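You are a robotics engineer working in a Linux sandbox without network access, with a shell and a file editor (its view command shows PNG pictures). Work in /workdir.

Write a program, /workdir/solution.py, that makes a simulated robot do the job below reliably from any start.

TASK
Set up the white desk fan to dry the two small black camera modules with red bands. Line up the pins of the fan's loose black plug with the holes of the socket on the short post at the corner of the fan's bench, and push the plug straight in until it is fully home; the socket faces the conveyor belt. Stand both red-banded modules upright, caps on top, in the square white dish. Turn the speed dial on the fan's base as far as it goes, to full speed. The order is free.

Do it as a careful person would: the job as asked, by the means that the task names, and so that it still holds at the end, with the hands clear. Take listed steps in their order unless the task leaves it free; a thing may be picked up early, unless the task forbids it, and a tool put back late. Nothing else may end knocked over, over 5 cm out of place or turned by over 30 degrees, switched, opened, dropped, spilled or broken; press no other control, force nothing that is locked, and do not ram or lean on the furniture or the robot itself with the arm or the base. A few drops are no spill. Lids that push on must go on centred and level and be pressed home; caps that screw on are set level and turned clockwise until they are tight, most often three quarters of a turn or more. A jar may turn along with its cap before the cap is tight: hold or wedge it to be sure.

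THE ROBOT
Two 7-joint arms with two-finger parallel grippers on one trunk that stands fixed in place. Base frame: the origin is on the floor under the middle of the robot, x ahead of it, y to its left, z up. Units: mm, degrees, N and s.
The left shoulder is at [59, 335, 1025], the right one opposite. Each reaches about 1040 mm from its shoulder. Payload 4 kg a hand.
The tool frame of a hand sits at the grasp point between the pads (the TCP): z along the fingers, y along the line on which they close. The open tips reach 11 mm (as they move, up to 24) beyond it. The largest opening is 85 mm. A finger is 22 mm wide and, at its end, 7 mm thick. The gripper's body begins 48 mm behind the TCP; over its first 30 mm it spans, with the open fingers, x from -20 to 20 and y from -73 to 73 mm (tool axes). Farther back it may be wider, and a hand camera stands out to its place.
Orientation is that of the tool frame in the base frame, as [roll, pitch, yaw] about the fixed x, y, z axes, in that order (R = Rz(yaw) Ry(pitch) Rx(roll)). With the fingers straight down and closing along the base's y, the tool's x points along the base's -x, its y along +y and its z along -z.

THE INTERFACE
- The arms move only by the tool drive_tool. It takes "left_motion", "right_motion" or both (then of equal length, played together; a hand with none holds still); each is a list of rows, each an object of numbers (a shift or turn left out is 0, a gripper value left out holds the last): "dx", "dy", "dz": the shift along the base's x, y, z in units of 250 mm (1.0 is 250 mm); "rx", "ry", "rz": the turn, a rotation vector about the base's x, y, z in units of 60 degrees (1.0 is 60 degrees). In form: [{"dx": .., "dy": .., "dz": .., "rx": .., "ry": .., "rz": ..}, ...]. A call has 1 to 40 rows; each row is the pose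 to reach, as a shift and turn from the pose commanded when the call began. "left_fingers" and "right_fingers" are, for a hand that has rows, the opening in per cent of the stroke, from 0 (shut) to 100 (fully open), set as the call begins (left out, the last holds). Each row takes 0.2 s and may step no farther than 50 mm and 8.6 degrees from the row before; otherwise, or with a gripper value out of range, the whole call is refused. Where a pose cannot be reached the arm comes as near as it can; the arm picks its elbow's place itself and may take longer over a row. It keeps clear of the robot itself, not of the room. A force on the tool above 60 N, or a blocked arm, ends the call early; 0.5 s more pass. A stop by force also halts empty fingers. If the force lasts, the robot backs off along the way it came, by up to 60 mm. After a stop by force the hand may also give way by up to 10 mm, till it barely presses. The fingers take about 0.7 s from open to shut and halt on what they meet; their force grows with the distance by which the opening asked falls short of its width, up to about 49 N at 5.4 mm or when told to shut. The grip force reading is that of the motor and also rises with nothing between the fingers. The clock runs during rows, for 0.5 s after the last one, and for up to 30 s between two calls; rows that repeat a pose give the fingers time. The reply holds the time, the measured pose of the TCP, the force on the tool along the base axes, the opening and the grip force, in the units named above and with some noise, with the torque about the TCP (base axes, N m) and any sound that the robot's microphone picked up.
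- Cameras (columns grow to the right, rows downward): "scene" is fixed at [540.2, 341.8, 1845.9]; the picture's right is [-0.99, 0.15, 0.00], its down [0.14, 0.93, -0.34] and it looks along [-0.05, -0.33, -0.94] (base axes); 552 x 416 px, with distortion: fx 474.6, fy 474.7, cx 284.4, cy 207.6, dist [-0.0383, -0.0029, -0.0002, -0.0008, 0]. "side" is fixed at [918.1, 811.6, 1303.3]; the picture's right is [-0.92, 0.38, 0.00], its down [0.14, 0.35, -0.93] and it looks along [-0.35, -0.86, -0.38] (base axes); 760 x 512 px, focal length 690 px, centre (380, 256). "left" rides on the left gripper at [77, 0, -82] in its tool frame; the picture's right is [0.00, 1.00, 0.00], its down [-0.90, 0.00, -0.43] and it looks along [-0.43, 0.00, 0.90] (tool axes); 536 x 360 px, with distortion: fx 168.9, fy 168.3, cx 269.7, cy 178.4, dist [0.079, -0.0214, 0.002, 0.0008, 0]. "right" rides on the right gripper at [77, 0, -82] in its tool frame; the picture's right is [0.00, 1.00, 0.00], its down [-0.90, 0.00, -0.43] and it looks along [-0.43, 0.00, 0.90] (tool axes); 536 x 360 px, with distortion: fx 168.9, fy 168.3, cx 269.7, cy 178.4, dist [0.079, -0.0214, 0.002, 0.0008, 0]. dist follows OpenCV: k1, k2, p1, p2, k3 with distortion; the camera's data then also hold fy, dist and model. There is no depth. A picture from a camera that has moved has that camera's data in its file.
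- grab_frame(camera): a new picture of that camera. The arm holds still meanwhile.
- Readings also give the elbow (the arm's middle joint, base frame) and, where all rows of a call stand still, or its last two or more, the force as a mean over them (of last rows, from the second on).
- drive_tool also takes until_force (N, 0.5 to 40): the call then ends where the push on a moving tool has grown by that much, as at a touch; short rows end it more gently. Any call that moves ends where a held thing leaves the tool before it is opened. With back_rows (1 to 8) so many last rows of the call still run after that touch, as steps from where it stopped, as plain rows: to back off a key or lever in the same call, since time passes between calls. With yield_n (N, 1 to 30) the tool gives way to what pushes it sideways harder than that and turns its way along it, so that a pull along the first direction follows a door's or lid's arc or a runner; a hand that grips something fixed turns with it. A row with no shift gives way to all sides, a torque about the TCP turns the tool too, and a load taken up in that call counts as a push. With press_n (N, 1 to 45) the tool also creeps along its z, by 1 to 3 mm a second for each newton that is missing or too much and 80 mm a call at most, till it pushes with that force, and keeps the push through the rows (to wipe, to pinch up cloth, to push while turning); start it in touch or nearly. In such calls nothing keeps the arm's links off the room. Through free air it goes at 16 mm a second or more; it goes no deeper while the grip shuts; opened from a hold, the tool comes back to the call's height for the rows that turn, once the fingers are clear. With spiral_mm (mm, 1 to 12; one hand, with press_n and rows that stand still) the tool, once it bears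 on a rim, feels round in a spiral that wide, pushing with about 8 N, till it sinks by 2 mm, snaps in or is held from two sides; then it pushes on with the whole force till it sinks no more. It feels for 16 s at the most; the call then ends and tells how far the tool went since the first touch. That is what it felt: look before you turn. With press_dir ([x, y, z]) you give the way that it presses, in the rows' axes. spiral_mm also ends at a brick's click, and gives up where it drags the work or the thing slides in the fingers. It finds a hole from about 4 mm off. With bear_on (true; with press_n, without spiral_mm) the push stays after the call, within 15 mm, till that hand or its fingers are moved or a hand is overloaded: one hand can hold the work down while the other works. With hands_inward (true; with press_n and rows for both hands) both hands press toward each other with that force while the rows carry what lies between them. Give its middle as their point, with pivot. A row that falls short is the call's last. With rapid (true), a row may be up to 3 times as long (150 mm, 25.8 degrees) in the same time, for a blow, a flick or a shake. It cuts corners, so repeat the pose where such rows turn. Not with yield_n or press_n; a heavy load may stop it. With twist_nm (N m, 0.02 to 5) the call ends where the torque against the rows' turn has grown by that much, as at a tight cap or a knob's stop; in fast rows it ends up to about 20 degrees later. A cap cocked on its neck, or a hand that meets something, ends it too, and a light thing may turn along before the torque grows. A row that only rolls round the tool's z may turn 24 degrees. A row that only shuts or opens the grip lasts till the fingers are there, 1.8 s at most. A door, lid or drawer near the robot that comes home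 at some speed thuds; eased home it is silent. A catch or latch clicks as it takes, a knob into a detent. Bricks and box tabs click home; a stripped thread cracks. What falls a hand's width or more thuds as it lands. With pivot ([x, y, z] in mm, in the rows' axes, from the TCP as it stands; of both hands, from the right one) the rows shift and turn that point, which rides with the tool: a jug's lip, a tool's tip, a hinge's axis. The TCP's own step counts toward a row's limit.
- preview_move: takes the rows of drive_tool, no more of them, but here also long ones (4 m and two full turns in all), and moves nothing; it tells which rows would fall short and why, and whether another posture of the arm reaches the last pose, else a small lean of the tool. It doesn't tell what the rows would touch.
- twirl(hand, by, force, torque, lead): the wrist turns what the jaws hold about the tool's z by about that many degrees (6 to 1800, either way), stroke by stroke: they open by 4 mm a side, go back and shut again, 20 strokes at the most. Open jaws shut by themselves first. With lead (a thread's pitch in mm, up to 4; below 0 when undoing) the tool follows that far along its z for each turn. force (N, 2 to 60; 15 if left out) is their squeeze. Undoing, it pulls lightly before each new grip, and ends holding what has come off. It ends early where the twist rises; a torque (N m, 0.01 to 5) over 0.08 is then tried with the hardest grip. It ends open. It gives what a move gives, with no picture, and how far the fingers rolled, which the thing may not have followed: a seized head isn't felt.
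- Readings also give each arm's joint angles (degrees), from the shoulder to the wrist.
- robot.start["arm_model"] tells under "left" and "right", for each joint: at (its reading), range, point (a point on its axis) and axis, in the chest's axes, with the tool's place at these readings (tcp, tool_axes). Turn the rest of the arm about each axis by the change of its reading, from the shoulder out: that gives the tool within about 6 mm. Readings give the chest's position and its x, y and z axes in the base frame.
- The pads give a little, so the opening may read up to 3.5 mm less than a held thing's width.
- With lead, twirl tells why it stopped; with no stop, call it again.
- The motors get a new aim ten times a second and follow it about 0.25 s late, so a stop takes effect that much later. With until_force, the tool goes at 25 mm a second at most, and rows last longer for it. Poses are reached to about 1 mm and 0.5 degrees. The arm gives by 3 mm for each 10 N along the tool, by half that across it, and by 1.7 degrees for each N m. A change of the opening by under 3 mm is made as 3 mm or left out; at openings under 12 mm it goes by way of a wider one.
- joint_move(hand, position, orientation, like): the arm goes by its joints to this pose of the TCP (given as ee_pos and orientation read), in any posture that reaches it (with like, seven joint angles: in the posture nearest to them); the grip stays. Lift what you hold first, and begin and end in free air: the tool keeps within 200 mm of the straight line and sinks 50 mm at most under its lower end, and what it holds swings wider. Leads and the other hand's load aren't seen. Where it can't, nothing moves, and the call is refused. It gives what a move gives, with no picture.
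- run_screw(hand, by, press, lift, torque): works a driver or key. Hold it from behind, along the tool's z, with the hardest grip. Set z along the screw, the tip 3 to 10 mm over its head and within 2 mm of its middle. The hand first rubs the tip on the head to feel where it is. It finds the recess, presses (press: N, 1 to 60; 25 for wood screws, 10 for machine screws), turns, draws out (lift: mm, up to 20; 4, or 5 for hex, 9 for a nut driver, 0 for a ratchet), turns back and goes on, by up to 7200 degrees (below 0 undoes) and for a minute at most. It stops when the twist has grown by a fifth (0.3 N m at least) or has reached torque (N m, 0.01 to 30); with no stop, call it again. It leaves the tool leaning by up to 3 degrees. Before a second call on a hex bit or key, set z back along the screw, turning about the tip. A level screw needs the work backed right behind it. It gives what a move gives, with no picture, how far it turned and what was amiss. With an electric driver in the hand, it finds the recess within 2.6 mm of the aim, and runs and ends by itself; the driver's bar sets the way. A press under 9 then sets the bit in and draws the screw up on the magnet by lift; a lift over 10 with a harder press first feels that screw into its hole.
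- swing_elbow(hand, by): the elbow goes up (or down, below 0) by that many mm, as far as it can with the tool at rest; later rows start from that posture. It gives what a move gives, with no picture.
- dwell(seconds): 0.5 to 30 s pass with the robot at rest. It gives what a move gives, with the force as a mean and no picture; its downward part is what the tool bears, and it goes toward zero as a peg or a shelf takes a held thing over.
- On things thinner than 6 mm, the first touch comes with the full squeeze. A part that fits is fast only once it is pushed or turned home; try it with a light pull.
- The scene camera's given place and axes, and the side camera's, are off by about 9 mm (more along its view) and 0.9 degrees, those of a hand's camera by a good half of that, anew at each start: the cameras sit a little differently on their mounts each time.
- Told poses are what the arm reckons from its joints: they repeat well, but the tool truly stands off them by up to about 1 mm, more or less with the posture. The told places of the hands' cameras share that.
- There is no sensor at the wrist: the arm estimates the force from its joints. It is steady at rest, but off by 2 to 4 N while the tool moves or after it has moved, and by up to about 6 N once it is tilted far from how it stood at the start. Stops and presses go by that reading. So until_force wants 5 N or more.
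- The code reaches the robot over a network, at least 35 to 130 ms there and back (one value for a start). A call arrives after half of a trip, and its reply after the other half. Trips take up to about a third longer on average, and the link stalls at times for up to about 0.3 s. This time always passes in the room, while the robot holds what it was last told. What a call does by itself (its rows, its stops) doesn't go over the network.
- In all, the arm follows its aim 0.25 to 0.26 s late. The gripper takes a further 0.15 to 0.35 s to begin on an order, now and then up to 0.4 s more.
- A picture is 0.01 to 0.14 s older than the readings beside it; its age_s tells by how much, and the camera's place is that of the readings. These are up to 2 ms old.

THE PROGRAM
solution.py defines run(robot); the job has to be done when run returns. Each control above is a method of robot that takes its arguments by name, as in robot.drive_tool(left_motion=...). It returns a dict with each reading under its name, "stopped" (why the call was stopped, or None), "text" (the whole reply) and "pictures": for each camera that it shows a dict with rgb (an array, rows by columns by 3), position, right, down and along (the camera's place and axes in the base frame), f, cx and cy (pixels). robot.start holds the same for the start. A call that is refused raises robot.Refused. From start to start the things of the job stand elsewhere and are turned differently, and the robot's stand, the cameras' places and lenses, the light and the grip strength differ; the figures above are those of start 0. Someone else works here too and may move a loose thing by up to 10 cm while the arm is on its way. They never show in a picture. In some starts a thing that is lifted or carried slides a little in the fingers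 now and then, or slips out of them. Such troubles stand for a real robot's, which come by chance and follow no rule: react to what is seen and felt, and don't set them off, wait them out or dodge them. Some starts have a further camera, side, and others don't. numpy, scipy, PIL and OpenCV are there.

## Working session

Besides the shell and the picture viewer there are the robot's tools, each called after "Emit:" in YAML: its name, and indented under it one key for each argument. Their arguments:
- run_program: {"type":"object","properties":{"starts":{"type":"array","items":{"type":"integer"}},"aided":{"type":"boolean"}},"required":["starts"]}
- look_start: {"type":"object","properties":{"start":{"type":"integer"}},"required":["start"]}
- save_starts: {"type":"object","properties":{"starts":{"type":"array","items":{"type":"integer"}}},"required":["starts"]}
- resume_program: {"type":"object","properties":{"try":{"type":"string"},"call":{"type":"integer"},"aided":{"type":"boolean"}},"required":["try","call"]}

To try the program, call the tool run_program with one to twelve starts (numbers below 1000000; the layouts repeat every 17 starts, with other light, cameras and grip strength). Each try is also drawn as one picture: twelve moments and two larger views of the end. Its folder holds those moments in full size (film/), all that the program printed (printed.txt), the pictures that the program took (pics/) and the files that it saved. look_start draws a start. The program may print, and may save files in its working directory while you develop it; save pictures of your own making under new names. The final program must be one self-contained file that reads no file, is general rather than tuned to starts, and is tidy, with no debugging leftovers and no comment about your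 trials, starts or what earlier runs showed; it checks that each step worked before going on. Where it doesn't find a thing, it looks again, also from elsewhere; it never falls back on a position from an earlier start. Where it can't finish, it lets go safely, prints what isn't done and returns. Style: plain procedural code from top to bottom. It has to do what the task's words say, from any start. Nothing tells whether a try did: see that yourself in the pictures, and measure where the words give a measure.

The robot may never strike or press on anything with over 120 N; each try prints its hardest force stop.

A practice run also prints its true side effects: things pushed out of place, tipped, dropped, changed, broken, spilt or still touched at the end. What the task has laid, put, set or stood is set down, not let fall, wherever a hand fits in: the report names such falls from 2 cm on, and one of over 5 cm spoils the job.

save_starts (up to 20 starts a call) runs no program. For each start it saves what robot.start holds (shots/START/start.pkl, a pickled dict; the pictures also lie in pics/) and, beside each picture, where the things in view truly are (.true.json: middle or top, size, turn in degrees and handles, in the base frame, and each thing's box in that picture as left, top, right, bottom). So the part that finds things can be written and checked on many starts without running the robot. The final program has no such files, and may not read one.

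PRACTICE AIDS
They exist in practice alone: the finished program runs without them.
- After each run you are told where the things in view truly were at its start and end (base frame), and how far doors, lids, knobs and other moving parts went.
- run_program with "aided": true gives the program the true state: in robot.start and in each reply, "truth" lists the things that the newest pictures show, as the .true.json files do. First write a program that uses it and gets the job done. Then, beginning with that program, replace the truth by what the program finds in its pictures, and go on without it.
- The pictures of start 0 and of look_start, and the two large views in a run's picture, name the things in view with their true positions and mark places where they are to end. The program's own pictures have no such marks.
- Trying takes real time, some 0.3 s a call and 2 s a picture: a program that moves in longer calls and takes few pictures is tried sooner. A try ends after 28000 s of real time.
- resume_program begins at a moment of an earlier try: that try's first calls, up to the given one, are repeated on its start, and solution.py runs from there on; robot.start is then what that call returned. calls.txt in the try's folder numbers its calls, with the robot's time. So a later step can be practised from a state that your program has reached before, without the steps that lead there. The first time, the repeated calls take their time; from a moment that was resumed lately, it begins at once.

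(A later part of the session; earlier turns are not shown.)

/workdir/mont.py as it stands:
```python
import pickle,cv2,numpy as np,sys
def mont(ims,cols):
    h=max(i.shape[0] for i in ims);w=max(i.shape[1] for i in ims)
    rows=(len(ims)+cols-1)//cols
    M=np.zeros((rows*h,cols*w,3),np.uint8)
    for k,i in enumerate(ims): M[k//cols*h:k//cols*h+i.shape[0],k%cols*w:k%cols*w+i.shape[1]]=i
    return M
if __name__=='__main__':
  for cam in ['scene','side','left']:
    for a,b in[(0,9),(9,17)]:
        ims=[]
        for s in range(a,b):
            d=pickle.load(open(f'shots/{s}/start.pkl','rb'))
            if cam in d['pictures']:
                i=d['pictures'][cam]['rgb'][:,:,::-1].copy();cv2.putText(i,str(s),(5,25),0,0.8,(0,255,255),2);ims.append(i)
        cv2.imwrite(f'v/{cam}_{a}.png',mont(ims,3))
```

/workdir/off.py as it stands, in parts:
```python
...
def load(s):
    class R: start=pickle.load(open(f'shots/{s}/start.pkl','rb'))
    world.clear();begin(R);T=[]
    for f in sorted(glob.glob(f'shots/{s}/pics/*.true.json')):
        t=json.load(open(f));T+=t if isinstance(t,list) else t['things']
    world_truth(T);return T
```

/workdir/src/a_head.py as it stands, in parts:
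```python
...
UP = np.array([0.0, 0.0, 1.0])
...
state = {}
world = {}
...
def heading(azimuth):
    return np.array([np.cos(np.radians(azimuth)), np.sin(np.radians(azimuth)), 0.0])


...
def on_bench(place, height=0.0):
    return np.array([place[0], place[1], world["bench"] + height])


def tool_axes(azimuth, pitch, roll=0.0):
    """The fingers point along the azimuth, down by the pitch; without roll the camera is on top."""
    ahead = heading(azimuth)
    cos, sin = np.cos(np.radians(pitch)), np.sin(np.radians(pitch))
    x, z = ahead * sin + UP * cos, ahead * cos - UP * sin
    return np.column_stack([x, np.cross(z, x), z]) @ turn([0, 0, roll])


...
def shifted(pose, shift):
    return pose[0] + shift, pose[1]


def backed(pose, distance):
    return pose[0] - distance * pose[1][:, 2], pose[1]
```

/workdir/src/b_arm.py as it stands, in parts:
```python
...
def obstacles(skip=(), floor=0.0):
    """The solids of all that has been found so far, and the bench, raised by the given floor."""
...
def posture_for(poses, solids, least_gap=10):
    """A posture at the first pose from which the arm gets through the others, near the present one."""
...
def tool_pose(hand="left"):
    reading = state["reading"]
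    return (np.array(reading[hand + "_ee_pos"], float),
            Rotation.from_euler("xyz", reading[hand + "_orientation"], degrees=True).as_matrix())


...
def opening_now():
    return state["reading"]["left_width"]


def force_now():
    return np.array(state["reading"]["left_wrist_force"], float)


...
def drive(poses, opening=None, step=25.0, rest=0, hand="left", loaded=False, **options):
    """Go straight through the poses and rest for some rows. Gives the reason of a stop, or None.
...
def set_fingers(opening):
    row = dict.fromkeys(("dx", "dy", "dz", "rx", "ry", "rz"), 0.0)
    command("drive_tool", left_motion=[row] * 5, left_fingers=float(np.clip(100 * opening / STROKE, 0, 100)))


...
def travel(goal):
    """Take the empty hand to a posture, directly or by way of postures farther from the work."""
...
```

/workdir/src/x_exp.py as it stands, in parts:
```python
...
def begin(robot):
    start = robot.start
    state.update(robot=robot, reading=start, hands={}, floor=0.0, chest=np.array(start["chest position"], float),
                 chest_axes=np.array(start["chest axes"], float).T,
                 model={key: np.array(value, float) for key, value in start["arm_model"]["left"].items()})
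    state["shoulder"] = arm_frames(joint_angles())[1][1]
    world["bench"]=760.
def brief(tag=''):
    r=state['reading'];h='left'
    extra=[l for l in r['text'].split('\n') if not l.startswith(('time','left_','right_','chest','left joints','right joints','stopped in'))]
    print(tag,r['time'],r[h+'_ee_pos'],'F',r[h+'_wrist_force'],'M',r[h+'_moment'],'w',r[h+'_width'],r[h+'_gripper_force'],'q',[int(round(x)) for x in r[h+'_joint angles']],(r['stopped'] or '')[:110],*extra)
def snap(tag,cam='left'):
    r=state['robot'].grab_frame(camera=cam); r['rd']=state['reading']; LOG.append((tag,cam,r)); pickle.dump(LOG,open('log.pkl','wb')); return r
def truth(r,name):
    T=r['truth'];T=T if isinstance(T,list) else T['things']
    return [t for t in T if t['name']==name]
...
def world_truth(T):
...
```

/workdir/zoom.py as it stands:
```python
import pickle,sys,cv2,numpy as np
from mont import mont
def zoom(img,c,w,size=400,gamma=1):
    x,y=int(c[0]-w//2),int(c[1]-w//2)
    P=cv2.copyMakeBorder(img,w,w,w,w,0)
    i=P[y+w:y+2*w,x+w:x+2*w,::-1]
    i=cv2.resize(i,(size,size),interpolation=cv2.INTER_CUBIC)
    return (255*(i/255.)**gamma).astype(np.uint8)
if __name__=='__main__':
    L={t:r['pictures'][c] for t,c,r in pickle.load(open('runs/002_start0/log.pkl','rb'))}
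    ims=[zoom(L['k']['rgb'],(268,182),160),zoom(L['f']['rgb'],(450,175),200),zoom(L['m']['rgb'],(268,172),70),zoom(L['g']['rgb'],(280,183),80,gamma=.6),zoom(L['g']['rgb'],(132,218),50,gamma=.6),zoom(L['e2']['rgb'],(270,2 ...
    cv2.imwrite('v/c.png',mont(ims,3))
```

View /workdir/v/c.png

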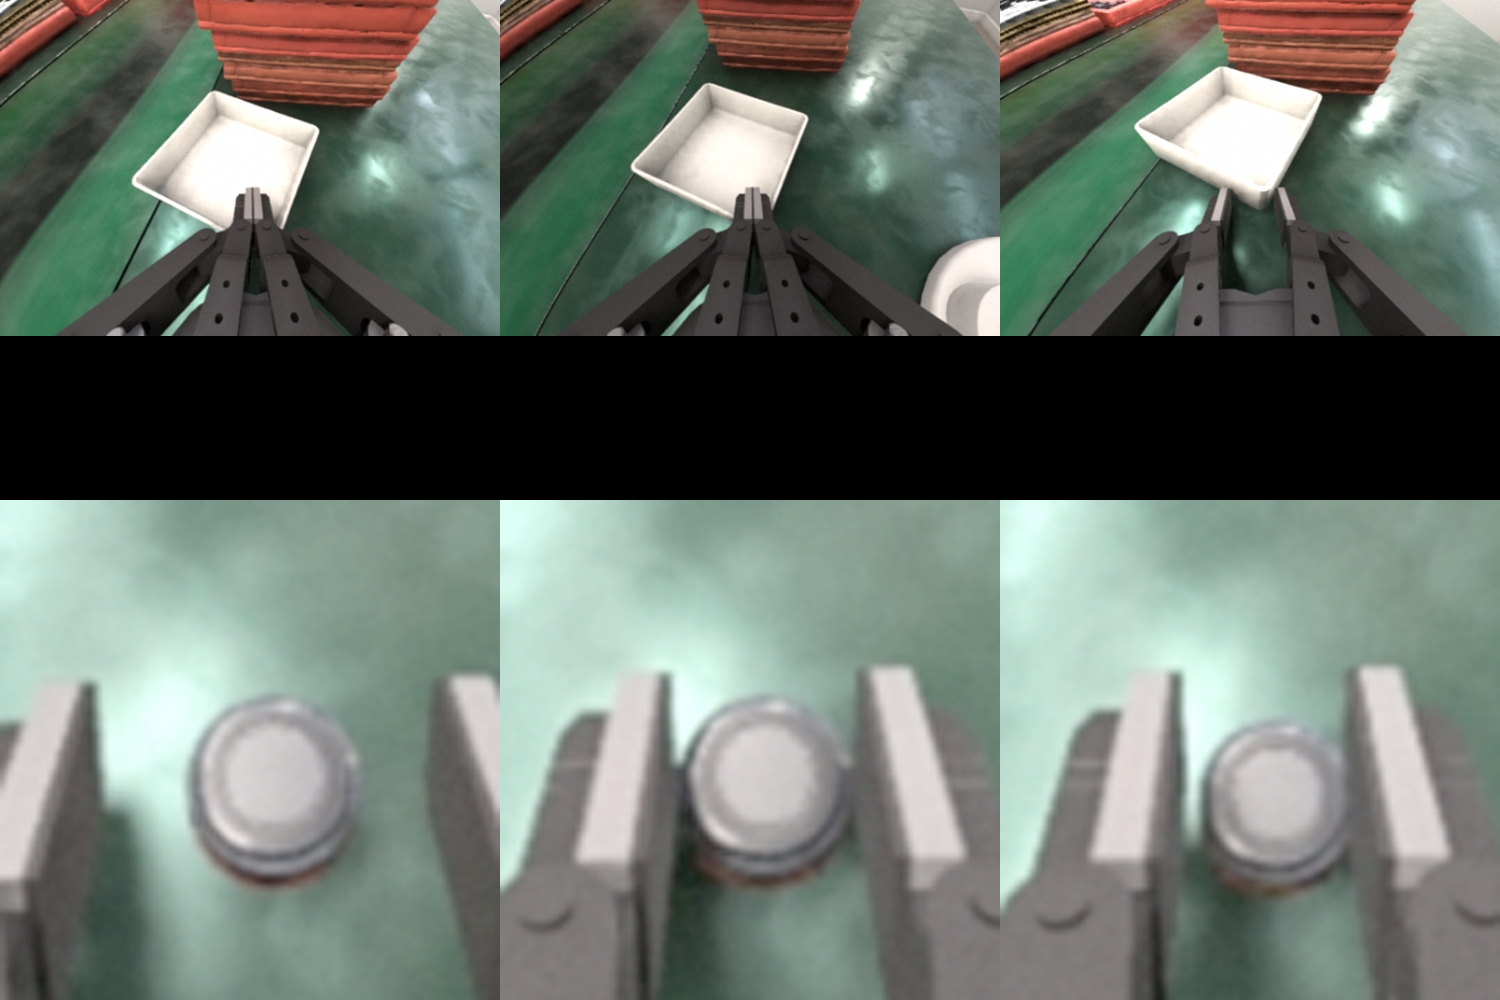

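```bash
cd /workdir && cat > e_cap.py <<'E'
def module_grasp(foot,az,pitch,h,e=0):
    R=tool_axes(az,pitch);return foot+h*UP+e*heading(az)-R@[-11,0,24.2],R
def run(robot):
    begin(robot);T=robot.start['truth'];world_truth(T if isinstance(T,list) else T['things'])
    drive([(np.array([260,-380,1200.]),tool_pose('right')[1])],hand='right',step=45)
    m=world['modules'][0][0]
    def look(tag,*names):
        r=snap(tag,'left');L=[t for n in names for t in truth(r,n) if abs(t['centre'][0]-m[0])<40];print('   ',[(t['centre'],t['tilt']) for t in L]);return L
    first=True
    for pitch,h,e,op in[(50,4,0,22),(50,9,0,22),(50,12,0,22),(40,15,0,0),(40,15,0,22),(40,13,3,22),(40,15,3,22),(40,17,3,0),(40,4,0,0)]:
        g=module_grasp(on_bench(m),-20,pitch,h,e)
        if first: travel(posture_for([backed(g,50),g],obstacles()));first=False
        drive([g],opening=40,step=10,rest=2);set_fingers(op);print(pitch,h,e,op,'width',opening_now(),state['reading']['left_gripper_force'])
        s=drive([shifted(g,12*UP)],step=6,rest=2);print('   lift',opening_now(),state['reading']['left_gripper_force'],s);look('h','round cap','red-banded reject module')
        if not s: s=drive([shifted(g,-6*UP)],step=3,until_force=5);print('   down',tool_pose()[0]-g[0],force_now())
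        set_fingers(38);drive([shifted(g,25*UP)]);L=look('k','red-banded reject module');m=np.array(L[0]['centre'])
    # drop tests
    for drop in(10,15,19):
        g=module_grasp(on_bench(m),-20,40,6)
        drive([g],opening=40,step=10,rest=2);set_fingers(22);drive([shifted(g,drop*UP)],step=6,rest=2);set_fingers(33);brief('drop %d'%drop)
        drive([shifted(g,35*UP)]);L=look('k','red-banded reject module');m=np.array(L[0]['centre'])
E
cat src/a_head.py src/b_arm.py src/x_exp.py e_cap.py > solution.py
```

```text
(no output)
```

Emit:
run_program:
  starts: [0]
  aided: true

```text
start 0: the program ran to its end; ended at 127 s after 93 calls; force stops 0; side effects: none; picture: runs/010_start0/film.png
truly, at the start (base frame, mm): desk fan plug middle [523.0, 122.0, 780.0], turned -83.0 degrees; socket middle [387.0, 34.0, 845.0], turned 135.0 degrees; red-banded reject module middle [672.0, 177.0, 770.0], turned 135.0 degrees; weighing dish top [857.0, 65.0, 763.0], turned 74.0 degrees; red-banded reject module middle [580.0, 226.0, 770.0], turned 135.0 degrees; desk fan speed dial middle [705.0, -98.0, 807.0], turned to 0.0 degrees (shut 0.0, open 120.0); desk fan vanes middle [678.0, -108.0, 1025.0], turned to -0.0 degrees (shut 0.0, open 180.0); round cap middle [580.0, 226.0, 777.0], turned 135.0 degrees; desk fan middle [639.0, -122.0, 959.0], turned 110.0 degrees; desk fan cord middle [507.0, 46.0, 774.0]; round cap middle [672.0, 177.0, 777.0], turned 135.0 degrees
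truly, at the end (base frame, mm): desk fan plug middle [523.0, 122.0, 780.0], turned -83.0 degrees; socket middle [387.0, 34.0, 845.0], turned 135.0 degrees; red-banded reject module middle [668.0, 177.0, 770.0], turned 130.0 degrees; weighing dish top [857.0, 65.0, 763.0], turned 74.0 degrees; red-banded reject module middle [580.0, 226.0, 770.0], turned 135.0 degrees; desk fan speed dial middle [705.0, -98.0, 807.0], turned to 0.0 degrees (shut 0.0, open 120.0); round cap middle [668.0, 177.0, 777.0], turned 130.0 degrees; round cap middle [580.0, 226.0, 777.0], turned 135.0 degrees; desk fan cord middle [507.0, 46.0, 774.0]; weighing dish middle [857.0, 65.0, 780.0], turned 74.0 degrees; desk fan middle [639.0, -122.0, 959.0], turned 110.0 degrees; desk fan vanes middle [678.0, -108.0, 1025.0], turned to -0.0 degrees (shut 0.0, open 180.0)
truly, parts that move: desk fan speed dial turns from 0 (shut) to 120 (open) degrees: 0 at the start, 0 to 0 on the way, 0 at the end; desk fan vanes turns from 0 (shut) to 180 (open) degrees: -0 at the start, -0 to -0 on the way, -0 at the end
50 4 0 22 width 25.9 22.7
   lift 25.9 22.5 None
    [([672.0, 176.0, 788.0], 0), ([672.0, 176.0, 781.0], 0)]
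   down [-0.00095829 -0.13825178  0.79106077] [-0.1 -1.9  0. ]
    [([672.0, 177.0, 770.0], 0)]
50 9 0 22 width 25.9 26.6
   lift 25.9 27.1 None
    [([672.0, 177.0, 787.0], 1), ([672.0, 177.0, 780.0], 1)]
   down [0.19904171 0.16174822 0.89106077] [ 0.3 -1.7  0.5]
    [([671.0, 177.0, 770.0], 0)]
50 12 0 22 width 25.9 27.6
   lift 25.9 27.4 None
    [([671.0, 177.0, 790.0], 0), ([671.0, 177.0, 783.0], 0)]
   down [-0.30095829 -0.03825178 -0.80893923] [ 1.2 -2.  -1. ]
    [([671.0, 177.0, 770.0], 0)]
40 15 0 0 width 25.9 48.2
   lift 25.9 48.4 None
    [([670.0, 177.0, 789.0], 0), ([670.0, 177.0, 782.0], 0)]
   down [-0.1239698   0.07784576  0.41805097] [ 0.1 -1.9  0.2]
    [([670.0, 177.0, 770.0], 0)]
40 15 0 22 width 25.9 26.9
   lift 25.9 27.3 None
    [([670.0, 177.0, 789.0], 0), ([670.0, 177.0, 782.0], 0)]
   down [-0.1239698   0.17784576 -0.08194903] [ 0.5 -1.7  0.7]
    [([669.0, 177.0, 770.0], 0)]
40 13 3 22 width 25.9 22.9
   lift 25.9 22.4 None
    [([668.0, 177.0, 789.0], 1), ([668.0, 177.0, 782.0], 1)]
   down [-0.04304766  0.00390619  0.01805097] [ 0.6 -2.2  0.1]
    [([669.0, 177.0, 770.0], 0)]
40 15 3 22 width 25.9 26.0
   lift 25.9 26.8 None
    [([670.0, 177.0, 789.0], 1), ([670.0, 177.0, 782.0], 1)]
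   down [ 0.45695234  0.20390619 -0.28194903] [ 0.3 -2.  -0.1]
    [([670.0, 177.0, 770.0], 0)]
40 17 3 0 width 25.2 48.8
   lift 25.2 49.2 None
    [([670.0, 177.0, 789.0], 1), ([670.0, 177.0, 782.0], 1)]
   down [ 0.55695234 -0.09609381 -0.28194903] [ 0.  -2.7  1.2]
    [([669.0, 177.0, 770.0], 0)]
40 4 0 0 width 25.5 48.8
   lift 25.5 48.8 None
    [([669.0, 177.0, 789.0], 0), ([669.0, 177.0, 782.0], 0)]
   down [-0.3239698  -0.12215424  0.21805097] [ 1.6 -2.  -0.2]
    [([669.0, 177.0, 770.0], 0)]
drop 10 108.6 [658.3, 181.4, 799.7] F [0.0, -1.8, -1.3] M [0.03, -0.09, -0.07] w 32.9 0.0 q [-16, 57, -38, 118, -17, -39, 45] 
    [([668.0, 178.0, 770.0], 0)]
drop 15 117.0 [658.0, 181.9, 804.5] F [-0.3, -1.9, -2.2] M [-0.12, -0.2, 0.07] w 32.9 0.0 q [-16, 56, -38, 118, -18, -38, 45] 
    [([668.0, 177.0, 770.0], 0)]
drop 19 125.7 [656.8, 180.7, 809.5] F [0.4, -2.4, -1.5] M [0.06, -0.2, 0.01] w 32.9 0.1 q [-16, 55, -39, 119, -19, -39, 46] 
    [([668.0, 177.0, 770.0], 0)]
```

```bash
cd /workdir && cat runs/010_start0/printed.txt | cut -c1-200
```

```text
50 4 0 22 width 25.9 22.7
   lift 25.9 22.5 None
    [([672.0, 176.0, 788.0], 0), ([672.0, 176.0, 781.0], 0)]
   down [-0.00095829 -0.13825178  0.79106077] [-0.1 -1.9  0. ]
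    [([672.0, 177.0, 770.0], 0)]
50 9 0 22 width 25.9 26.6
   lift 25.9 27.1 None
    [([672.0, 177.0, 787.0], 1), ([672.0, 177.0, 780.0], 1)]
   down [0.19904171 0.16174822 0.89106077] [ 0.3 -1.7  0.5]
    [([671.0, 177.0, 770.0], 0)]
50 12 0 22 width 25.9 27.6
   lift 25.9 27.4 None
    [([671.0, 177.0, 790.0], 0), ([671.0, 177.0, 783.0], 0)]
   down [-0.30095829 -0.03825178 -0.80893923] [ 1.2 -2.  -1. ]
    [([671.0, 177.0, 770.0], 0)]
40 15 0 0 width 25.9 48.2
   lift 25.9 48.4 None
    [([670.0, 177.0, 789.0], 0), ([670.0, 177.0, 782.0], 0)]
   down [-0.1239698   0.07784576  0.41805097] [ 0.1 -1.9  0.2]
    [([670.0, 177.0, 770.0], 0)]
40 15 0 22 width 25.9 26.9
   lift 25.9 27.3 None
    [([670.0, 177.0, 789.0], 0), ([670.0, 177.0, 782.0], 0)]
   down [-0.1239698   0.17784576 -0.08194903] [ 0.5 -1.7  0.7]
    [([669.0, 177.0, 770.0], 0)]
40 13 3 22 width 25.9 22.9
   lift 25.9 22.4 None
    [([668.0, 177.0, 789.0], 1), ([668.0, 177.0, 782.0], 1)]
   down [-0.04304766  0.00390619  0.01805097] [ 0.6 -2.2  0.1]
    [([669.0, 177.0, 770.0], 0)]
40 15 3 22 width 25.9 26.0
   lift 25.9 26.8 None
    [([670.0, 177.0, 789.0], 1), ([670.0, 177.0, 782.0], 1)]
   down [ 0.45695234  0.20390619 -0.28194903] [ 0.3 -2.  -0.1]
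    [([670.0, 177.0, 770.0], 0)]
40 17 3 0 width 25.2 48.8
   lift 25.2 49.2 None
    [([670.0, 177.0, 789.0], 1), ([670.0, 177.0, 782.0], 1)]
   down [ 0.55695234 -0.09609381 -0.28194903] [ 0.  -2.7  1.2]
    [([669.0, 177.0, 770.0], 0)]
40 4 0 0 width 25.5 48.8
   lift 25.5 48.8 None
    [([669.0, 177.0, 789.0], 0), ([669.0, 177.0, 782.0], 0)]
   down [-0.3239698  -0.12215424  0.21805097] [ 1.6 -2.  -0.2]
    [([669.0, 177.0, 770.0], 0)]
drop 10 108.6 [658.3, 181.4, 799.7] F [0.0, -1.8, -1.3] M [0.03, -0.09, -0.07] w 32.9 0.0 q [-16, 57, -38, 118, -17, -39, 45] 
    [([668.0, 178.0, 770.0], 0)]
drop 15 117.0 [658.0, 181.9, 804.5] F [-0.3, -1.9, -2.2] M [-0.12, -0.2, 0.07] w 32.9 0.0 q [-16, 56, -38, 118, -18, -38, 45] 
    [([668.0, 177.0, 770.0], 0)]
drop 19 125.7 [656.8, 180.7, 809.5] F [0.4, -2.4, -1.5] M [0.06, -0.2, 0.01] w 32.9 0.1 q [-16, 55, -39, 119, -19, -39, 46] 
    [([668.0, 177.0, 770.0], 0)]
```

```bash
cd /workdir && cat > e_slip.py <<'E'
def module_grasp(foot,az,pitch,h,e=0):
    R=tool_axes(az,pitch);return foot+h*UP+e*heading(az)-R@[-11,0,24.2],R
def run(robot):
    begin(robot);T=robot.start['truth'];world_truth(T if isinstance(T,list) else T['things'])
    drive([(np.array([260,-380,1200.]),tool_pose('right')[1])],hand='right',step=45)
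    m=world['modules'][0][0]
    def look(tag,*names):
        r=snap(tag,'left');L=[t for n in names for t in truth(r,n) if np.linalg.norm(np.array(t['centre'])-world['modules'][1][0])>20];print('   ',[(t['centre'],t['tilt']) for t in L],np.round(tool_pose()[0]-g[0],1));return L
    first=True
    for h,op in[(4,0),(4,21),(14,0)]:
        g=module_grasp(on_bench(m),-20,55,h)
        if first: travel(posture_for([backed(g,50),g],obstacles()));first=False
        drive([g],opening=40,step=10,rest=2);set_fingers(op);print(h,op,'width',opening_now(),state['reading']['left_gripper_force'])
        s=drive([shifted(g,46*UP)],step=12,rest=1);brief('lift');look('h','round cap','red-banded reject module')
        if not s: s=drive([shifted(g,46*UP+[90,0,0]),shifted(g,46*UP)],step=20,rest=1);brief('carry');look('h','round cap','red-banded reject module')
        if not s: s=drive([shifted(g,-6*UP)],step=5,until_force=5);print('   down',tool_pose()[0]-g[0],force_now())
        set_fingers(38);drive([shifted(g,50*UP)]);L=look('k','red-banded reject module');m=np.array(L[0]['centre'])
E
cat src/a_head.py src/b_arm.py src/x_exp.py e_slip.py > solution.py
```

```text
(no output)
```

Emit:
run_program:
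  starts: [13,1,2,3,5,9]
  aided: true

```text
start 13: the program ran to its end; ended at 56 s after 33 calls; force stops 0; side effects: none; picture: runs/011_start13/film.png
truly, at the start (base frame, mm): desk fan plug middle [487.0, 166.0, 781.0], turned 70.0 degrees; socket middle [387.0, 34.0, 845.0], turned 135.0 degrees; red-banded reject module middle [672.0, 177.0, 770.0], turned 135.0 degrees; weighing dish top [999.0, -39.0, 763.0], turned 121.0 degrees; red-banded reject module middle [580.0, 226.0, 770.0], turned 135.0 degrees; desk fan speed dial middle [705.0, -98.0, 807.0], turned to 0.0 degrees (shut 0.0, open 120.0); desk fan vanes middle [678.0, -108.0, 1025.0], turned to -0.0 degrees (shut 0.0, open 180.0); desk fan middle [639.0, -122.0, 959.0], turned 110.0 degrees; round cap middle [580.0, 226.0, 777.0], turned 135.0 degrees; desk fan cord middle [547.0, 73.0, 788.0]
truly, at the end (base frame, mm): desk fan plug middle [487.0, 166.0, 781.0], turned 70.0 degrees; socket middle [387.0, 34.0, 845.0], turned 135.0 degrees; red-banded reject module middle [673.0, 176.0, 770.0], turned 134.0 degrees; weighing dish top [999.0, -39.0, 763.0], turned 121.0 degrees; red-banded reject module middle [580.0, 226.0, 770.0], turned 135.0 degrees; desk fan speed dial middle [705.0, -98.0, 807.0], turned to 0.0 degrees (shut 0.0, open 120.0); round cap middle [673.0, 176.0, 777.0], turned 134.0 degrees; round cap middle [580.0, 226.0, 777.0], turned 135.0 degrees; desk fan cord middle [547.0, 73.0, 788.0]; desk fan middle [639.0, -122.0, 959.0], turned 110.0 degrees; desk fan vanes middle [678.0, -108.0, 1025.0], turned to -0.0 degrees (shut 0.0, open 180.0); weighing dish middle [999.0, -39.0, 780.0], turned 121.0 degrees
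truly, parts that move: desk fan speed dial turns from 0 (shut) to 120 (open) degrees: 0 at the start, 0 to 0 on the way, 0 at the end; desk fan vanes turns from 0 (shut) to 180 (open) degrees: -0 at the start, -0 to -0 on the way, -0 at the end
4 0 width 25.5 54.6
lift 15.0 [667.7, 178.8, 835.8] F [1.5, -0.7, -1.3] M [0.08, -0.17, 0.01] w 25.5 54.4 q [-3, 43, -22, 104, -91, -8, 105] 
    [([673.0, 178.0, 822.0], 1), ([673.0, 178.0, 816.0], 0)] [ 0.3  0.1 45.7]
carry 18.0 [666.8, 179.5, 836.0] F [1.3, -1.0, 0.3] M [0.28, -0.24, 0.04] w 25.5 54.9 q [-4, 43, -24, 105, -87, -9, 101] 
    [([672.0, 178.0, 822.0], 1), ([672.0, 178.0, 816.0], 1)] [-0.6  0.8 45.9]
   down [ 0.17618774 -0.96559612  0.26717973] [1.1 0.6 3. ]
    [([673.0, 176.0, 770.0], 0)] [-0.  -0.2 50.3]
4 21 width 25.5 26.2
lift 30.8 [668.8, 177.5, 836.4] F [1.0, 0.2, 0.6] M [0.06, 0.03, -0.17] w 25.5 26.4 q [13, 40, 2, 105, -80, 6, 87] 
    [([673.0, 177.0, 824.0], 1), ([673.0, 177.0, 817.0], 1)] [ 0.4 -0.2 46.3]
carry 33.9 [668.1, 178.8, 835.8] F [1.1, -0.7, 0.7] M [-0.02, -0.18, -0.08] w 25.5 27.0 q [8, 40, -5, 105, -80, 2, 89] 
    [([672.0, 177.0, 823.0], 1), ([672.0, 177.0, 816.0], 1)] [-0.3  1.1 45.7]
   down [-0.32381226 -0.46559612 -0.43282027] [1.  2.2 3.8]
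    [([673.0, 176.0, 770.0], 0)] [ 0.2 -0.5 50.4]
14 0 width 25.9 55.3
lift 46.8 [669.2, 178.6, 846.3] F [1.3, 3.0, 1.2] M [-0.29, -0.14, -0.48] w 25.9 54.8 q [13, 39, 2, 105, -75, 6, 82] 
    [([673.0, 177.0, 823.0], 1), ([673.0, 177.0, 817.0], 1)] [ 0.8  0.9 46.2]
carry 49.8 [667.4, 177.7, 845.7] F [2.2, -0.2, 1.2] M [0.0, 0.18, -0.03] w 25.9 55.0 q [14, 39, 3, 105, -74, 7, 80] 
    [([672.0, 177.0, 823.0], 1), ([672.0, 177.0, 816.0], 1)] [-1.   0.  45.6]
   down [ 0.37618774 -0.66559612 -0.03282027] [0.2 1.5 0.3]
    [([673.0, 176.0, 770.0], 0)] [ 0.2 -0.4 50.3]

start 1: the program ran to its end; ended at 53 s after 32 calls; force stops 0; side effects: reject module tipped; picture: runs/011_start1/film.png
truly, at the start (base frame, mm): desk fan plug middle [471.0, 127.0, 781.0], turned 100.0 degrees; socket middle [352.0, -1.0, 845.0], turned 135.0 degrees; red-banded reject module middle [636.0, 141.0, 770.0], turned 135.0 degrees; weighing dish top [863.0, 15.0, 763.0], turned 87.0 degrees; red-banded reject module middle [544.0, 191.0, 770.0], turned 135.0 degrees; desk fan speed dial middle [669.0, -133.0, 807.0], turned to 0.0 degrees (shut 0.0, open 120.0); desk fan vanes middle [643.0, -143.0, 1025.0], turned to -0.0 degrees (shut 0.0, open 180.0); desk fan middle [604.0, -157.0, 959.0], turned 110.0 degrees; round cap middle [544.0, 191.0, 777.0], turned 135.0 degrees; desk fan cord middle [549.0, 47.0, 768.0]; round cap middle [636.0, 141.0, 777.0], turned 135.0 degrees
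truly, at the end (base frame, mm): desk fan plug middle [471.0, 127.0, 781.0], turned 100.0 degrees; socket middle [352.0, -1.0, 845.0], turned 135.0 degrees; red-banded reject module middle [670.0, 136.0, 772.0], turned 80.0 degrees; weighing dish top [863.0, 15.0, 763.0], turned 87.0 degrees; red-banded reject module middle [544.0, 191.0, 770.0], turned 135.0 degrees; desk fan speed dial middle [669.0, -133.0, 807.0], turned to 0.0 degrees (shut 0.0, open 120.0); round cap middle [664.0, 139.0, 774.0], turned 80.0 degrees; round cap middle [544.0, 191.0, 777.0], turned 135.0 degrees; desk fan cord middle [549.0, 47.0, 768.0]; weighing dish middle [863.0, 15.0, 780.0], turned 87.0 degrees; desk fan middle [604.0, -157.0, 959.0], turned 110.0 degrees; desk fan vanes middle [643.0, -143.0, 1025.0], turned to -0.0 degrees (shut 0.0, open 180.0); module tester plug middle [1023.0, 408.0, 845.0], turned 135.0 degrees
truly, parts that move: desk fan speed dial turns from 0 (shut) to 120 (open) degrees: 0 at the start, 0 to 0 on the way, 0 at the end; desk fan vanes turns from 0 (shut) to 180 (open) degrees: -0 at the start, -0 to -0 on the way, -0 at the end
4 0 width 25.6 39.0
lift 15.9 [632.4, 143.9, 835.7] F [0.8, -0.9, -1.9] M [-0.03, 0.26, -0.13] w 25.6 39.2 q [2, 41, -23, 110, -71, -12, 80] 
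    [([637.0, 143.0, 822.0], 0), ([637.0, 143.0, 816.0], 0)] [-0.   0.2 45.6]
carry 18.0 [712.1, 143.5, 836.0] F [0.9, -1.4, 0.7] M [0.19, 0.43, -0.03] w 0.0 25.3 q [-3, 49, -29, 94, -108, -16, 123] stopped in row 6 (left hand): the held thing left the tool; the commanded pose is now the measured one
    [([677.0, 168.0, 773.0], 89), ([682.0, 164.0, 773.0], 89)] [79.7 -0.2 45.9]
    [([682.0, 164.0, 773.0], 90)] [-0.4  0.1 50.1]
4 21 width 26.0 22.4
lift 28.4 [677.2, 165.1, 836.2] F [0.0, -2.3, 0.7] M [0.24, 0.43, -0.01] w 26.0 22.7 q [14, 41, 2, 103, -73, 6, 78] 
    [([670.0, 167.0, 819.0], 90), ([677.0, 166.0, 819.0], 90)] [-0.2 -0.6 46.1]
carry 31.3 [677.2, 166.1, 835.9] F [0.7, -1.8, -1.3] M [0.09, 0.35, -0.05] w 26.0 21.9 q [15, 41, 4, 102, -72, 7, 77] 
    [([670.0, 168.0, 818.0], 90), ([677.0, 167.0, 818.0], 90)] [-0.2  0.4 45.8]
   down [ 0.97618774 -0.16559612  0.26717973] [-1.1 -1.1  0.8]
    [([677.0, 166.0, 773.0], 90)] [ 0.1  0.6 50.3]
14 0 width 24.0 38.7
lift 43.4 [673.0, 168.3, 845.6] F [0.5, -1.1, -0.2] M [0.08, 0.16, -0.19] w 23.6 39.3 q [19, 40, 9, 104, -75, 10, 79]  heard: snap
    [([671.0, 168.0, 816.0], 90), ([678.0, 167.0, 818.0], 90)] [ 0.6  0.6 45.5]
carry 46.3 [671.3, 168.2, 846.2] F [0.5, -1.3, -1.2] M [-0.11, 0.28, 0.07] w 23.6 38.7 q [18, 39, 8, 104, -80, 9, 84] 
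    [([670.0, 168.0, 817.0], 90), ([677.0, 167.0, 819.0], 90)] [-1.1  0.5 46.1]
   down [ 1.27618774  0.13440388 11.36717973] [1.2 0.2 0.9]
    [([670.0, 136.0, 772.0], 90)] [ 0.2  0.3 49.2]

start 2: the program ran to its end; ended at 57 s after 34 calls; force stops 0; side effects: none; picture: runs/011_start2/film.png
truly, at the start (base frame, mm): desk fan plug middle [567.0, 129.0, 781.0], turned -47.0 degrees; socket middle [423.0, -1.0, 845.0], turned 135.0 degrees; red-banded reject module middle [707.0, 141.0, 770.0], turned 135.0 degrees; weighing dish top [855.0, 32.0, 763.0], turned 0.0 degrees; red-banded reject module middle [615.0, 191.0, 770.0], turned 135.0 degrees; desk fan speed dial middle [740.0, -133.0, 807.0], turned to 0.0 degrees (shut 0.0, open 120.0); desk fan vanes middle [713.0, -143.0, 1025.0], turned to -0.0 degrees (shut 0.0, open 180.0); desk fan middle [674.0, -157.0, 959.0], turned 110.0 degrees
truly, at the end (base frame, mm): desk fan plug middle [567.0, 129.0, 781.0], turned -47.0 degrees; socket middle [423.0, -1.0, 845.0], turned 135.0 degrees; red-banded reject module middle [710.0, 142.0, 770.0], turned 135.0 degrees; weighing dish top [855.0, 32.0, 763.0], turned 0.0 degrees; red-banded reject module middle [615.0, 191.0, 770.0], turned 135.0 degrees; desk fan speed dial middle [740.0, -133.0, 807.0], turned to 0.0 degrees (shut 0.0, open 120.0); round cap middle [710.0, 142.0, 777.0], turned 135.0 degrees; round cap middle [615.0, 191.0, 777.0], turned 135.0 degrees; weighing dish middle [855.0, 32.0, 780.0], turned 0.0 degrees; desk fan cord middle [550.0, 13.0, 779.0]; desk fan middle [674.0, -157.0, 959.0], turned 110.0 degrees; desk fan vanes middle [713.0, -143.0, 1025.0], turned to -0.0 degrees (shut 0.0, open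 180.0)
truly, parts that move: desk fan speed dial turns from 0 (shut) to 120 (open) degrees: 0 at the start, 0 to 0 on the way, 0 at the end; desk fan vanes turns from 0 (shut) to 180 (open) degrees: -0 at the start, -0 to -0 on the way, -0 at the end
4 0 width 25.6 57.6
lift 17.3 [703.9, 143.5, 836.2] F [0.5, -1.0, -0.2] M [0.21, 0.01, 0.04] w 25.6 57.8 q [-5, 49, -32, 95, -102, -18, 119] 
    [([708.0, 142.0, 822.0], 0), ([708.0, 142.0, 815.0], 0)] [ 0.5 -0.2 46.1]
carry 20.2 [703.4, 143.9, 835.9] F [1.6, -0.3, 0.1] M [0.23, 0.08, 0.06] w 25.6 57.6 q [-5, 48, -32, 95, -102, -18, 118] 
    [([707.0, 142.0, 822.0], 0), ([707.0, 142.0, 815.0], 0)] [-0.   0.2 45.8]
   down [-0.82381226 -0.26559612  0.56717973] [ 0.1 -0.1  2.1]
    [([708.0, 142.0, 770.0], 0)] [-0.3  0.  50.1]
4 21 width 26.0 32.7
lift 32.5 [703.5, 143.5, 836.0] F [0.5, -0.4, -0.9] M [0.05, -0.03, 0.07] w 26.0 32.8 q [-4, 48, -30, 96, -104, -16, 119] 
    [([708.0, 142.0, 824.0], 1), ([708.0, 142.0, 817.0], 1)] [ 0.1 -0.2 45.9]
carry 35.4 [702.5, 143.7, 836.8] F [0.5, 0.0, -0.6] M [-0.02, -0.09, 0.07] w 26.0 33.0 q [-4, 48, -30, 96, -104, -17, 120] 
    [([707.0, 142.0, 824.0], 1), ([707.0, 142.0, 818.0], 1)] [-0.9  0.  46.7]
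   down [ 1.07618774  0.23440388 -0.83282027] [0.2 0.4 0.2]
    [([709.0, 142.0, 770.0], 0)] [-0.7 -0.8 50.1]
14 0 width 26.0 57.7
lift 47.8 [705.5, 144.3, 845.8] F [1.4, -0.9, 0.4] M [0.26, 0.12, 0.1] w 26.0 57.6 q [-6, 48, -33, 95, -106, -19, 123] 
    [([710.0, 142.0, 823.0], 0), ([710.0, 142.0, 816.0], 0)] [ 1.1  0.6 45.7]
carry 50.7 [704.3, 144.0, 846.4] F [0.6, -0.5, -0.8] M [0.05, -0.07, 0.13] w 26.0 57.7 q [-5, 48, -32, 95, -105, -18, 121] 
    [([710.0, 142.0, 823.0], 0), ([710.0, 142.0, 816.0], 0)] [-0.1  0.3 46.3]
   down [-0.52381226  0.73440388 -0.23282027] [-0.2 -1.   0.7]
    [([710.0, 142.0, 770.0], 0)] [-0.   0.6 49.4]

start 3: the program ran to its end; ended at 57 s after 34 calls; force stops 0; side effects: none; picture: runs/011_start3/film.png
truly, at the start (base frame, mm): desk fan plug middle [494.0, 99.0, 779.0], turned -100.0 degrees; socket middle [352.0, -1.0, 845.0], turned 135.0 degrees; red-banded reject module middle [636.0, 141.0, 770.0], turned 135.0 degrees; weighing dish top [830.0, 6.0, 763.0], turned 118.0 degrees; red-banded reject module middle [544.0, 191.0, 770.0], turned 135.0 degrees; desk fan speed dial middle [669.0, -133.0, 807.0], turned to 0.0 degrees (shut 0.0, open 120.0); desk fan vanes middle [643.0, -143.0, 1025.0], turned to -0.0 degrees (shut 0.0, open 180.0); desk fan middle [604.0, -157.0, 959.0], turned 110.0 degrees; round cap middle [544.0, 191.0, 777.0], turned 135.0 degrees; desk fan cord middle [482.0, 28.0, 773.0]; round cap middle [636.0, 141.0, 777.0], turned 135.0 degrees
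truly, at the end (base frame, mm): desk fan plug middle [494.0, 99.0, 779.0], turned -100.0 degrees; socket middle [352.0, -1.0, 845.0], turned 135.0 degrees; red-banded reject module middle [636.0, 139.0, 770.0], turned 134.0 degrees; weighing dish top [830.0, 6.0, 763.0], turned 118.0 degrees; red-banded reject module middle [544.0, 191.0, 770.0], turned 135.0 degrees; desk fan speed dial middle [669.0, -133.0, 807.0], turned to 0.0 degrees (shut 0.0, open 120.0); round cap middle [636.0, 139.0, 777.0], turned 135.0 degrees; round cap middle [544.0, 191.0, 777.0], turned 135.0 degrees; desk fan cord middle [482.0, 28.0, 773.0]; weighing dish middle [830.0, 6.0, 780.0], turned 118.0 degrees; desk fan middle [604.0, -157.0, 959.0], turned 110.0 degrees; desk fan vanes middle [643.0, -143.0, 1025.0], turned to -0.0 degrees (shut 0.0, open 180.0)
truly, parts that move: desk fan speed dial turns from 0 (shut) to 120 (open) degrees: 0 at the start, 0 to 0 on the way, 0 at the end; desk fan vanes turns from 0 (shut) to 180 (open) degrees: -0 at the start, -0 to -0 on the way, -0 at the end
4 0 width 25.7 42.8
lift 17.1 [632.7, 143.6, 835.9] F [0.3, 0.0, -2.4] M [0.11, -0.1, -0.05] w 25.7 43.0 q [0, 41, -25, 110, -74, -13, 83] 
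    [([637.0, 141.0, 822.0], 0), ([637.0, 141.0, 815.0], 0)] [ 0.3 -0.1 45.8]
carry 20.1 [632.0, 143.1, 836.8] F [-1.2, -1.0, -2.5] M [0.2, -0.31, 0.17] w 25.7 43.3 q [-2, 42, -29, 110, -75, -17, 85] 
    [([636.0, 141.0, 823.0], 0), ([636.0, 141.0, 816.0], 0)] [-0.4 -0.6 46.7]
   down [-0.22381226  0.23440388  0.76717973] [ 0.2 -0.2 -0.8]
    [([636.0, 141.0, 770.0], 0)] [ 0.5 -0.3 50.5]
4 21 width 25.7 16.9
lift 32.3 [631.5, 142.9, 835.7] F [-0.4, -0.3, -1.4] M [0.2, -0.04, 0.02] w 25.7 17.0 q [0, 41, -26, 110, -75, -14, 85] 
    [([636.0, 140.0, 823.0], 1), ([636.0, 140.0, 816.0], 0)] [ 0.1  0.2 45.6]
carry 35.3 [631.3, 143.2, 836.6] F [1.8, 0.9, -1.5] M [0.06, 0.21, -0.16] w 25.7 17.3 q [-2, 42, -28, 110, -74, -15, 85] 
    [([636.0, 140.0, 824.0], 1), ([636.0, 140.0, 817.0], 0)] [-0.1  0.5 46.5]
   down [ 0.27618774  0.43440388 -0.63282027] [-0.3 -0.1 -1.6]
    [([636.0, 140.0, 770.0], 0)] [ 0.5  0.4 50.2]
14 0 width 25.9 43.1
lift 47.5 [632.0, 142.0, 845.9] F [-1.5, 1.1, -2.4] M [-0.04, -0.12, -0.07] w 25.9 43.5 q [1, 40, -24, 109, -78, -12, 87] 
    [([637.0, 139.0, 823.0], 2), ([637.0, 139.0, 816.0], 2)] [ 0.6  0.3 45.8]
carry 50.5 [631.4, 142.0, 846.3] F [-0.5, -0.1, -2.9] M [0.06, -0.21, 0.07] w 25.9 43.0 q [0, 40, -25, 109, -82, -13, 91] 
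    [([636.0, 139.0, 824.0], 2), ([636.0, 139.0, 817.0], 2)] [-0.   0.3 46.2]
   down [ 0.07618774 -0.66559612 -0.23282027] [-0.5  0.  -1.3]
    [([636.0, 139.0, 770.0], 0)] [-0.4 -0.2 50.7]

start 5: the program ran to its end; ended at 56 s after 34 calls; force stops 0; side effects: none; picture: runs/011_start5/film.png
truly, at the start (base frame, mm): desk fan plug middle [561.0, 105.0, 781.0], turned 113.0 degrees; socket middle [423.0, -1.0, 845.0], turned 135.0 degrees; red-banded reject module middle [707.0, 141.0, 770.0], turned 135.0 degrees; weighing dish top [856.0, 97.0, 763.0], turned -97.0 degrees; red-banded reject module middle [615.0, 191.0, 770.0], turned 135.0 degrees; desk fan speed dial middle [740.0, -133.0, 807.0], turned to 0.0 degrees (shut 0.0, open 120.0); desk fan vanes middle [713.0, -143.0, 1025.0], turned to -0.0 degrees (shut 0.0, open 180.0); round cap middle [615.0, 191.0, 777.0], turned 135.0 degrees
truly, at the end (base frame, mm): desk fan plug middle [561.0, 105.0, 781.0], turned 113.0 degrees; socket middle [423.0, -1.0, 845.0], turned 135.0 degrees; red-banded reject module middle [707.0, 140.0, 770.0], turned 133.0 degrees; weighing dish top [856.0, 97.0, 763.0], turned -97.0 degrees; red-banded reject module middle [615.0, 191.0, 770.0], turned 135.0 degrees; desk fan speed dial middle [740.0, -133.0, 807.0], turned to 0.0 degrees (shut 0.0, open 120.0); round cap middle [707.0, 140.0, 777.0], turned 134.0 degrees; round cap middle [615.0, 191.0, 777.0], turned 135.0 degrees; desk fan cord middle [632.0, 43.0, 767.0]; weighing dish middle [856.0, 97.0, 780.0], turned -97.0 degrees; desk fan middle [674.0, -157.0, 959.0], turned 110.0 degrees; desk fan vanes middle [713.0, -143.0, 1025.0], turned to -0.0 degrees (shut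 0.0, open 180.0)
truly, parts that move: desk fan speed dial turns from 0 (shut) to 120 (open) degrees: 0 at the start, 0 to 0 on the way, 0 at the end; desk fan vanes turns from 0 (shut) to 180 (open) degrees: -0 at the start, -0 to -0 on the way, -0 at the end
4 0 width 25.6 42.6
lift 17.2 [703.5, 143.6, 836.2] F [2.0, 1.9, -0.2] M [-0.06, 0.45, -0.49] w 25.6 42.8 q [-5, 49, -32, 95, -101, -18, 118] 
    [([708.0, 142.0, 823.0], 0), ([708.0, 142.0, 816.0], 0)] [ 0.1 -0.1 46.1]
carry 20.1 [702.5, 144.2, 836.0] F [2.8, 0.9, -0.1] M [-0.02, 0.44, -0.47] w 25.6 42.7 q [-5, 48, -32, 96, -101, -18, 118] 
    [([707.0, 142.0, 823.0], 0), ([707.0, 142.0, 816.0], 0)] [-0.9  0.5 45.9]
   down [-0.02381226 -0.76559612 -0.23282027] [1.7 1.6 1.6]
    [([708.0, 142.0, 770.0], 0)] [-0.2 -0.3 49.7]
4 21 width 25.6 25.7
lift 32.1 [703.1, 143.9, 836.0] F [2.0, 0.9, 0.2] M [0.11, 0.45, -0.41] w 25.6 26.0 q [-3, 48, -29, 96, -104, -16, 119] 
    [([708.0, 142.0, 822.0], 0), ([708.0, 142.0, 815.0], 0)] [-0.3  0.2 45.9]
carry 35.0 [703.4, 144.0, 836.0] F [2.9, 0.9, -0.6] M [-0.14, 0.4, -0.33] w 25.6 25.2 q [-3, 48, -29, 96, -104, -16, 119] 
    [([708.0, 142.0, 822.0], 0), ([708.0, 142.0, 815.0], 0)] [-0.   0.3 45.9]
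   down [-0.52381226 -0.76559612  0.56717973] [2.1 1.  1.7]
    [([707.0, 141.0, 770.0], 0)] [ 0.5  0.8 49.5]
14 0 width 25.9 42.8
lift 46.6 [702.4, 142.5, 846.1] F [2.5, 0.6, 0.4] M [0.12, 0.31, -0.47] w 25.9 42.8 q [-4, 47, -30, 96, -105, -17, 120] 
    [([707.0, 141.0, 823.0], 2), ([707.0, 141.0, 816.0], 2)] [-0.  -0.2 46. ]
carry 49.5 [701.7, 143.3, 845.9] F [2.0, 0.9, 0.1] M [0.1, 0.34, -0.33] w 25.9 42.9 q [-5, 47, -32, 95, -106, -18, 122] 
    [([707.0, 141.0, 823.0], 1), ([707.0, 142.0, 816.0], 1)] [-0.7  0.6 45.8]
   down [-0.42381226 -0.26559612  0.66717973] [ 2.1 -0.4  2.5]
    [([707.0, 140.0, 770.0], 0)] [-0.2  0.4 49. ]

start 9: the program ran to its end; ended at 57 s after 35 calls; force stops 0; side effects: none; picture: runs/011_start9/film.png
truly, at the start (base frame, mm): desk fan plug middle [537.0, 172.0, 780.0], turned -107.0 degrees; socket middle [352.0, 69.0, 845.0], turned 135.0 degrees; red-banded reject module middle [636.0, 212.0, 770.0], turned 135.0 degrees; weighing dish top [809.0, 74.0, 763.0], turned 54.0 degrees; red-banded reject module middle [544.0, 262.0, 770.0], turned 135.0 degrees; desk fan speed dial middle [669.0, -63.0, 807.0], turned to 0.0 degrees (shut 0.0, open 120.0); desk fan vanes middle [643.0, -72.0, 1025.0], turned to -0.0 degrees (shut 0.0, open 180.0); desk fan middle [604.0, -87.0, 959.0], turned 110.0 degrees; desk fan cord middle [497.0, 105.0, 774.0]; round cap middle [544.0, 262.0, 777.0], turned 135.0 degrees
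truly, at the end (base frame, mm): desk fan plug middle [537.0, 172.0, 780.0], turned -107.0 degrees; socket middle [352.0, 69.0, 845.0], turned 135.0 degrees; red-banded reject module middle [636.0, 211.0, 770.0], turned 135.0 degrees; weighing dish top [809.0, 74.0, 763.0], turned 54.0 degrees; red-banded reject module middle [544.0, 262.0, 770.0], turned 135.0 degrees; desk fan speed dial middle [669.0, -63.0, 807.0], turned to 0.0 degrees (shut 0.0, open 120.0); round cap middle [636.0, 211.0, 777.0], turned 135.0 degrees; round cap middle [544.0, 262.0, 777.0], turned 135.0 degrees; desk fan cord middle [497.0, 105.0, 774.0]; weighing dish middle [809.0, 74.0, 780.0], turned 54.0 degrees; desk fan middle [604.0, -87.0, 959.0], turned 110.0 degrees; desk fan vanes middle [643.0, -72.0, 1025.0], turned to -0.0 degrees (shut 0.0, open 180.0)
truly, parts that move: desk fan speed dial turns from 0 (shut) to 120 (open) degrees: 0 at the start, 0 to 0 on the way, 0 at the end; desk fan vanes turns from 0 (shut) to 180 (open) degrees: -0 at the start, -0 to -0 on the way, -0 at the end
4 0 width 25.9 35.4
lift 18.6 [631.9, 213.2, 836.0] F [-1.4, -1.0, -3.0] M [0.01, -0.35, 0.23] w 25.9 34.6 q [-9, 40, -24, 113, -53, -8, 70] 
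    [([636.0, 212.0, 822.0], 1), ([636.0, 212.0, 815.0], 1)] [-0.5 -0.5 45.9]
carry 21.5 [633.3, 214.4, 836.6] F [0.4, -0.5, -0.7] M [0.03, 0.11, 0.14] w 25.9 34.7 q [-9, 40, -24, 112, -56, -8, 72] 
    [([637.0, 212.0, 823.0], 1), ([637.0, 212.0, 816.0], 1)] [ 0.9  0.7 46.5]
   down [-0.62381226 -0.66559612  0.76717973] [-0.3 -1.6  1.8]
    [([636.0, 211.0, 770.0], 0)] [ 0.5  0.7 50.5]
4 21 width 25.7 20.3
lift 33.5 [631.5, 213.0, 836.1] F [-0.8, -1.3, -3.6] M [-0.08, -0.42, 0.04] w 25.7 20.6 q [-7, 39, -22, 112, -55, -6, 71] 
    [([635.0, 211.0, 823.0], 1), ([635.0, 211.0, 816.0], 1)] [ 0.1  0.3 46. ]
carry 36.4 [630.6, 213.1, 835.0] F [1.1, -1.2, -1.0] M [0.3, -0.05, 0.2] w 25.7 20.3 q [-10, 40, -26, 113, -56, -9, 73] 
    [([635.0, 211.0, 822.0], 0), ([635.0, 211.0, 815.0], 0)] [-0.8  0.4 44.9]
   down [ 0.77618774  0.13440388 -0.33282027] [-0.7 -0.7  0.5]
    [([636.0, 211.0, 770.0], 0)] [ 0.1 -0.7 50.1]
14 0 width 25.9 35.0
lift 48.0 [630.8, 213.2, 845.6] F [0.1, -0.6, -2.4] M [-0.24, -0.2, 0.04] w 25.9 35.0 q [-7, 38, -21, 113, -59, -6, 74] 
    [([635.0, 211.0, 822.0], 1), ([635.0, 211.0, 815.0], 1)] [-0.6  0.5 45.5]
carry 50.9 [631.0, 212.8, 846.2] F [-0.4, -1.4, -0.7] M [0.12, -0.18, 0.24] w 25.9 34.8 q [-7, 38, -21, 112, -61, -6, 76] 
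    [([635.0, 211.0, 823.0], 1), ([635.0, 211.0, 816.0], 1)] [-0.4  0.1 46.1]
   down [0.07618774 0.23440388 0.16717973] [-1.2  0.   2. ]
    [([636.0, 211.0, 770.0], 0)] [ 0.7  0.2 50. ]
```

```bash
cd /workdir && python - <<'E'
import pickle,cv2,numpy as np,sys
from zoom import *
L={t:r['pictures'][c] for t,c,r in pickle.load(open('/workdir/runs/005_start0/log.pkl','rb'))}
L2={t:r['pictures'][c] for t,c,r in pickle.load(open('/workdir/runs/011_start1/log.pkl','rb'))}
ims=[zoom(L[k]['rgb'],(268,200),130,450,gamma=.7) for k in('g1','i0','i1','i2','i3')]+[zoom(L2['k']['rgb'],(268,180),130,450,gamma=.7)]
cv2.imwrite('/workdir/v/c.png',mont(ims,3))
E
```

```text
(no output)
```

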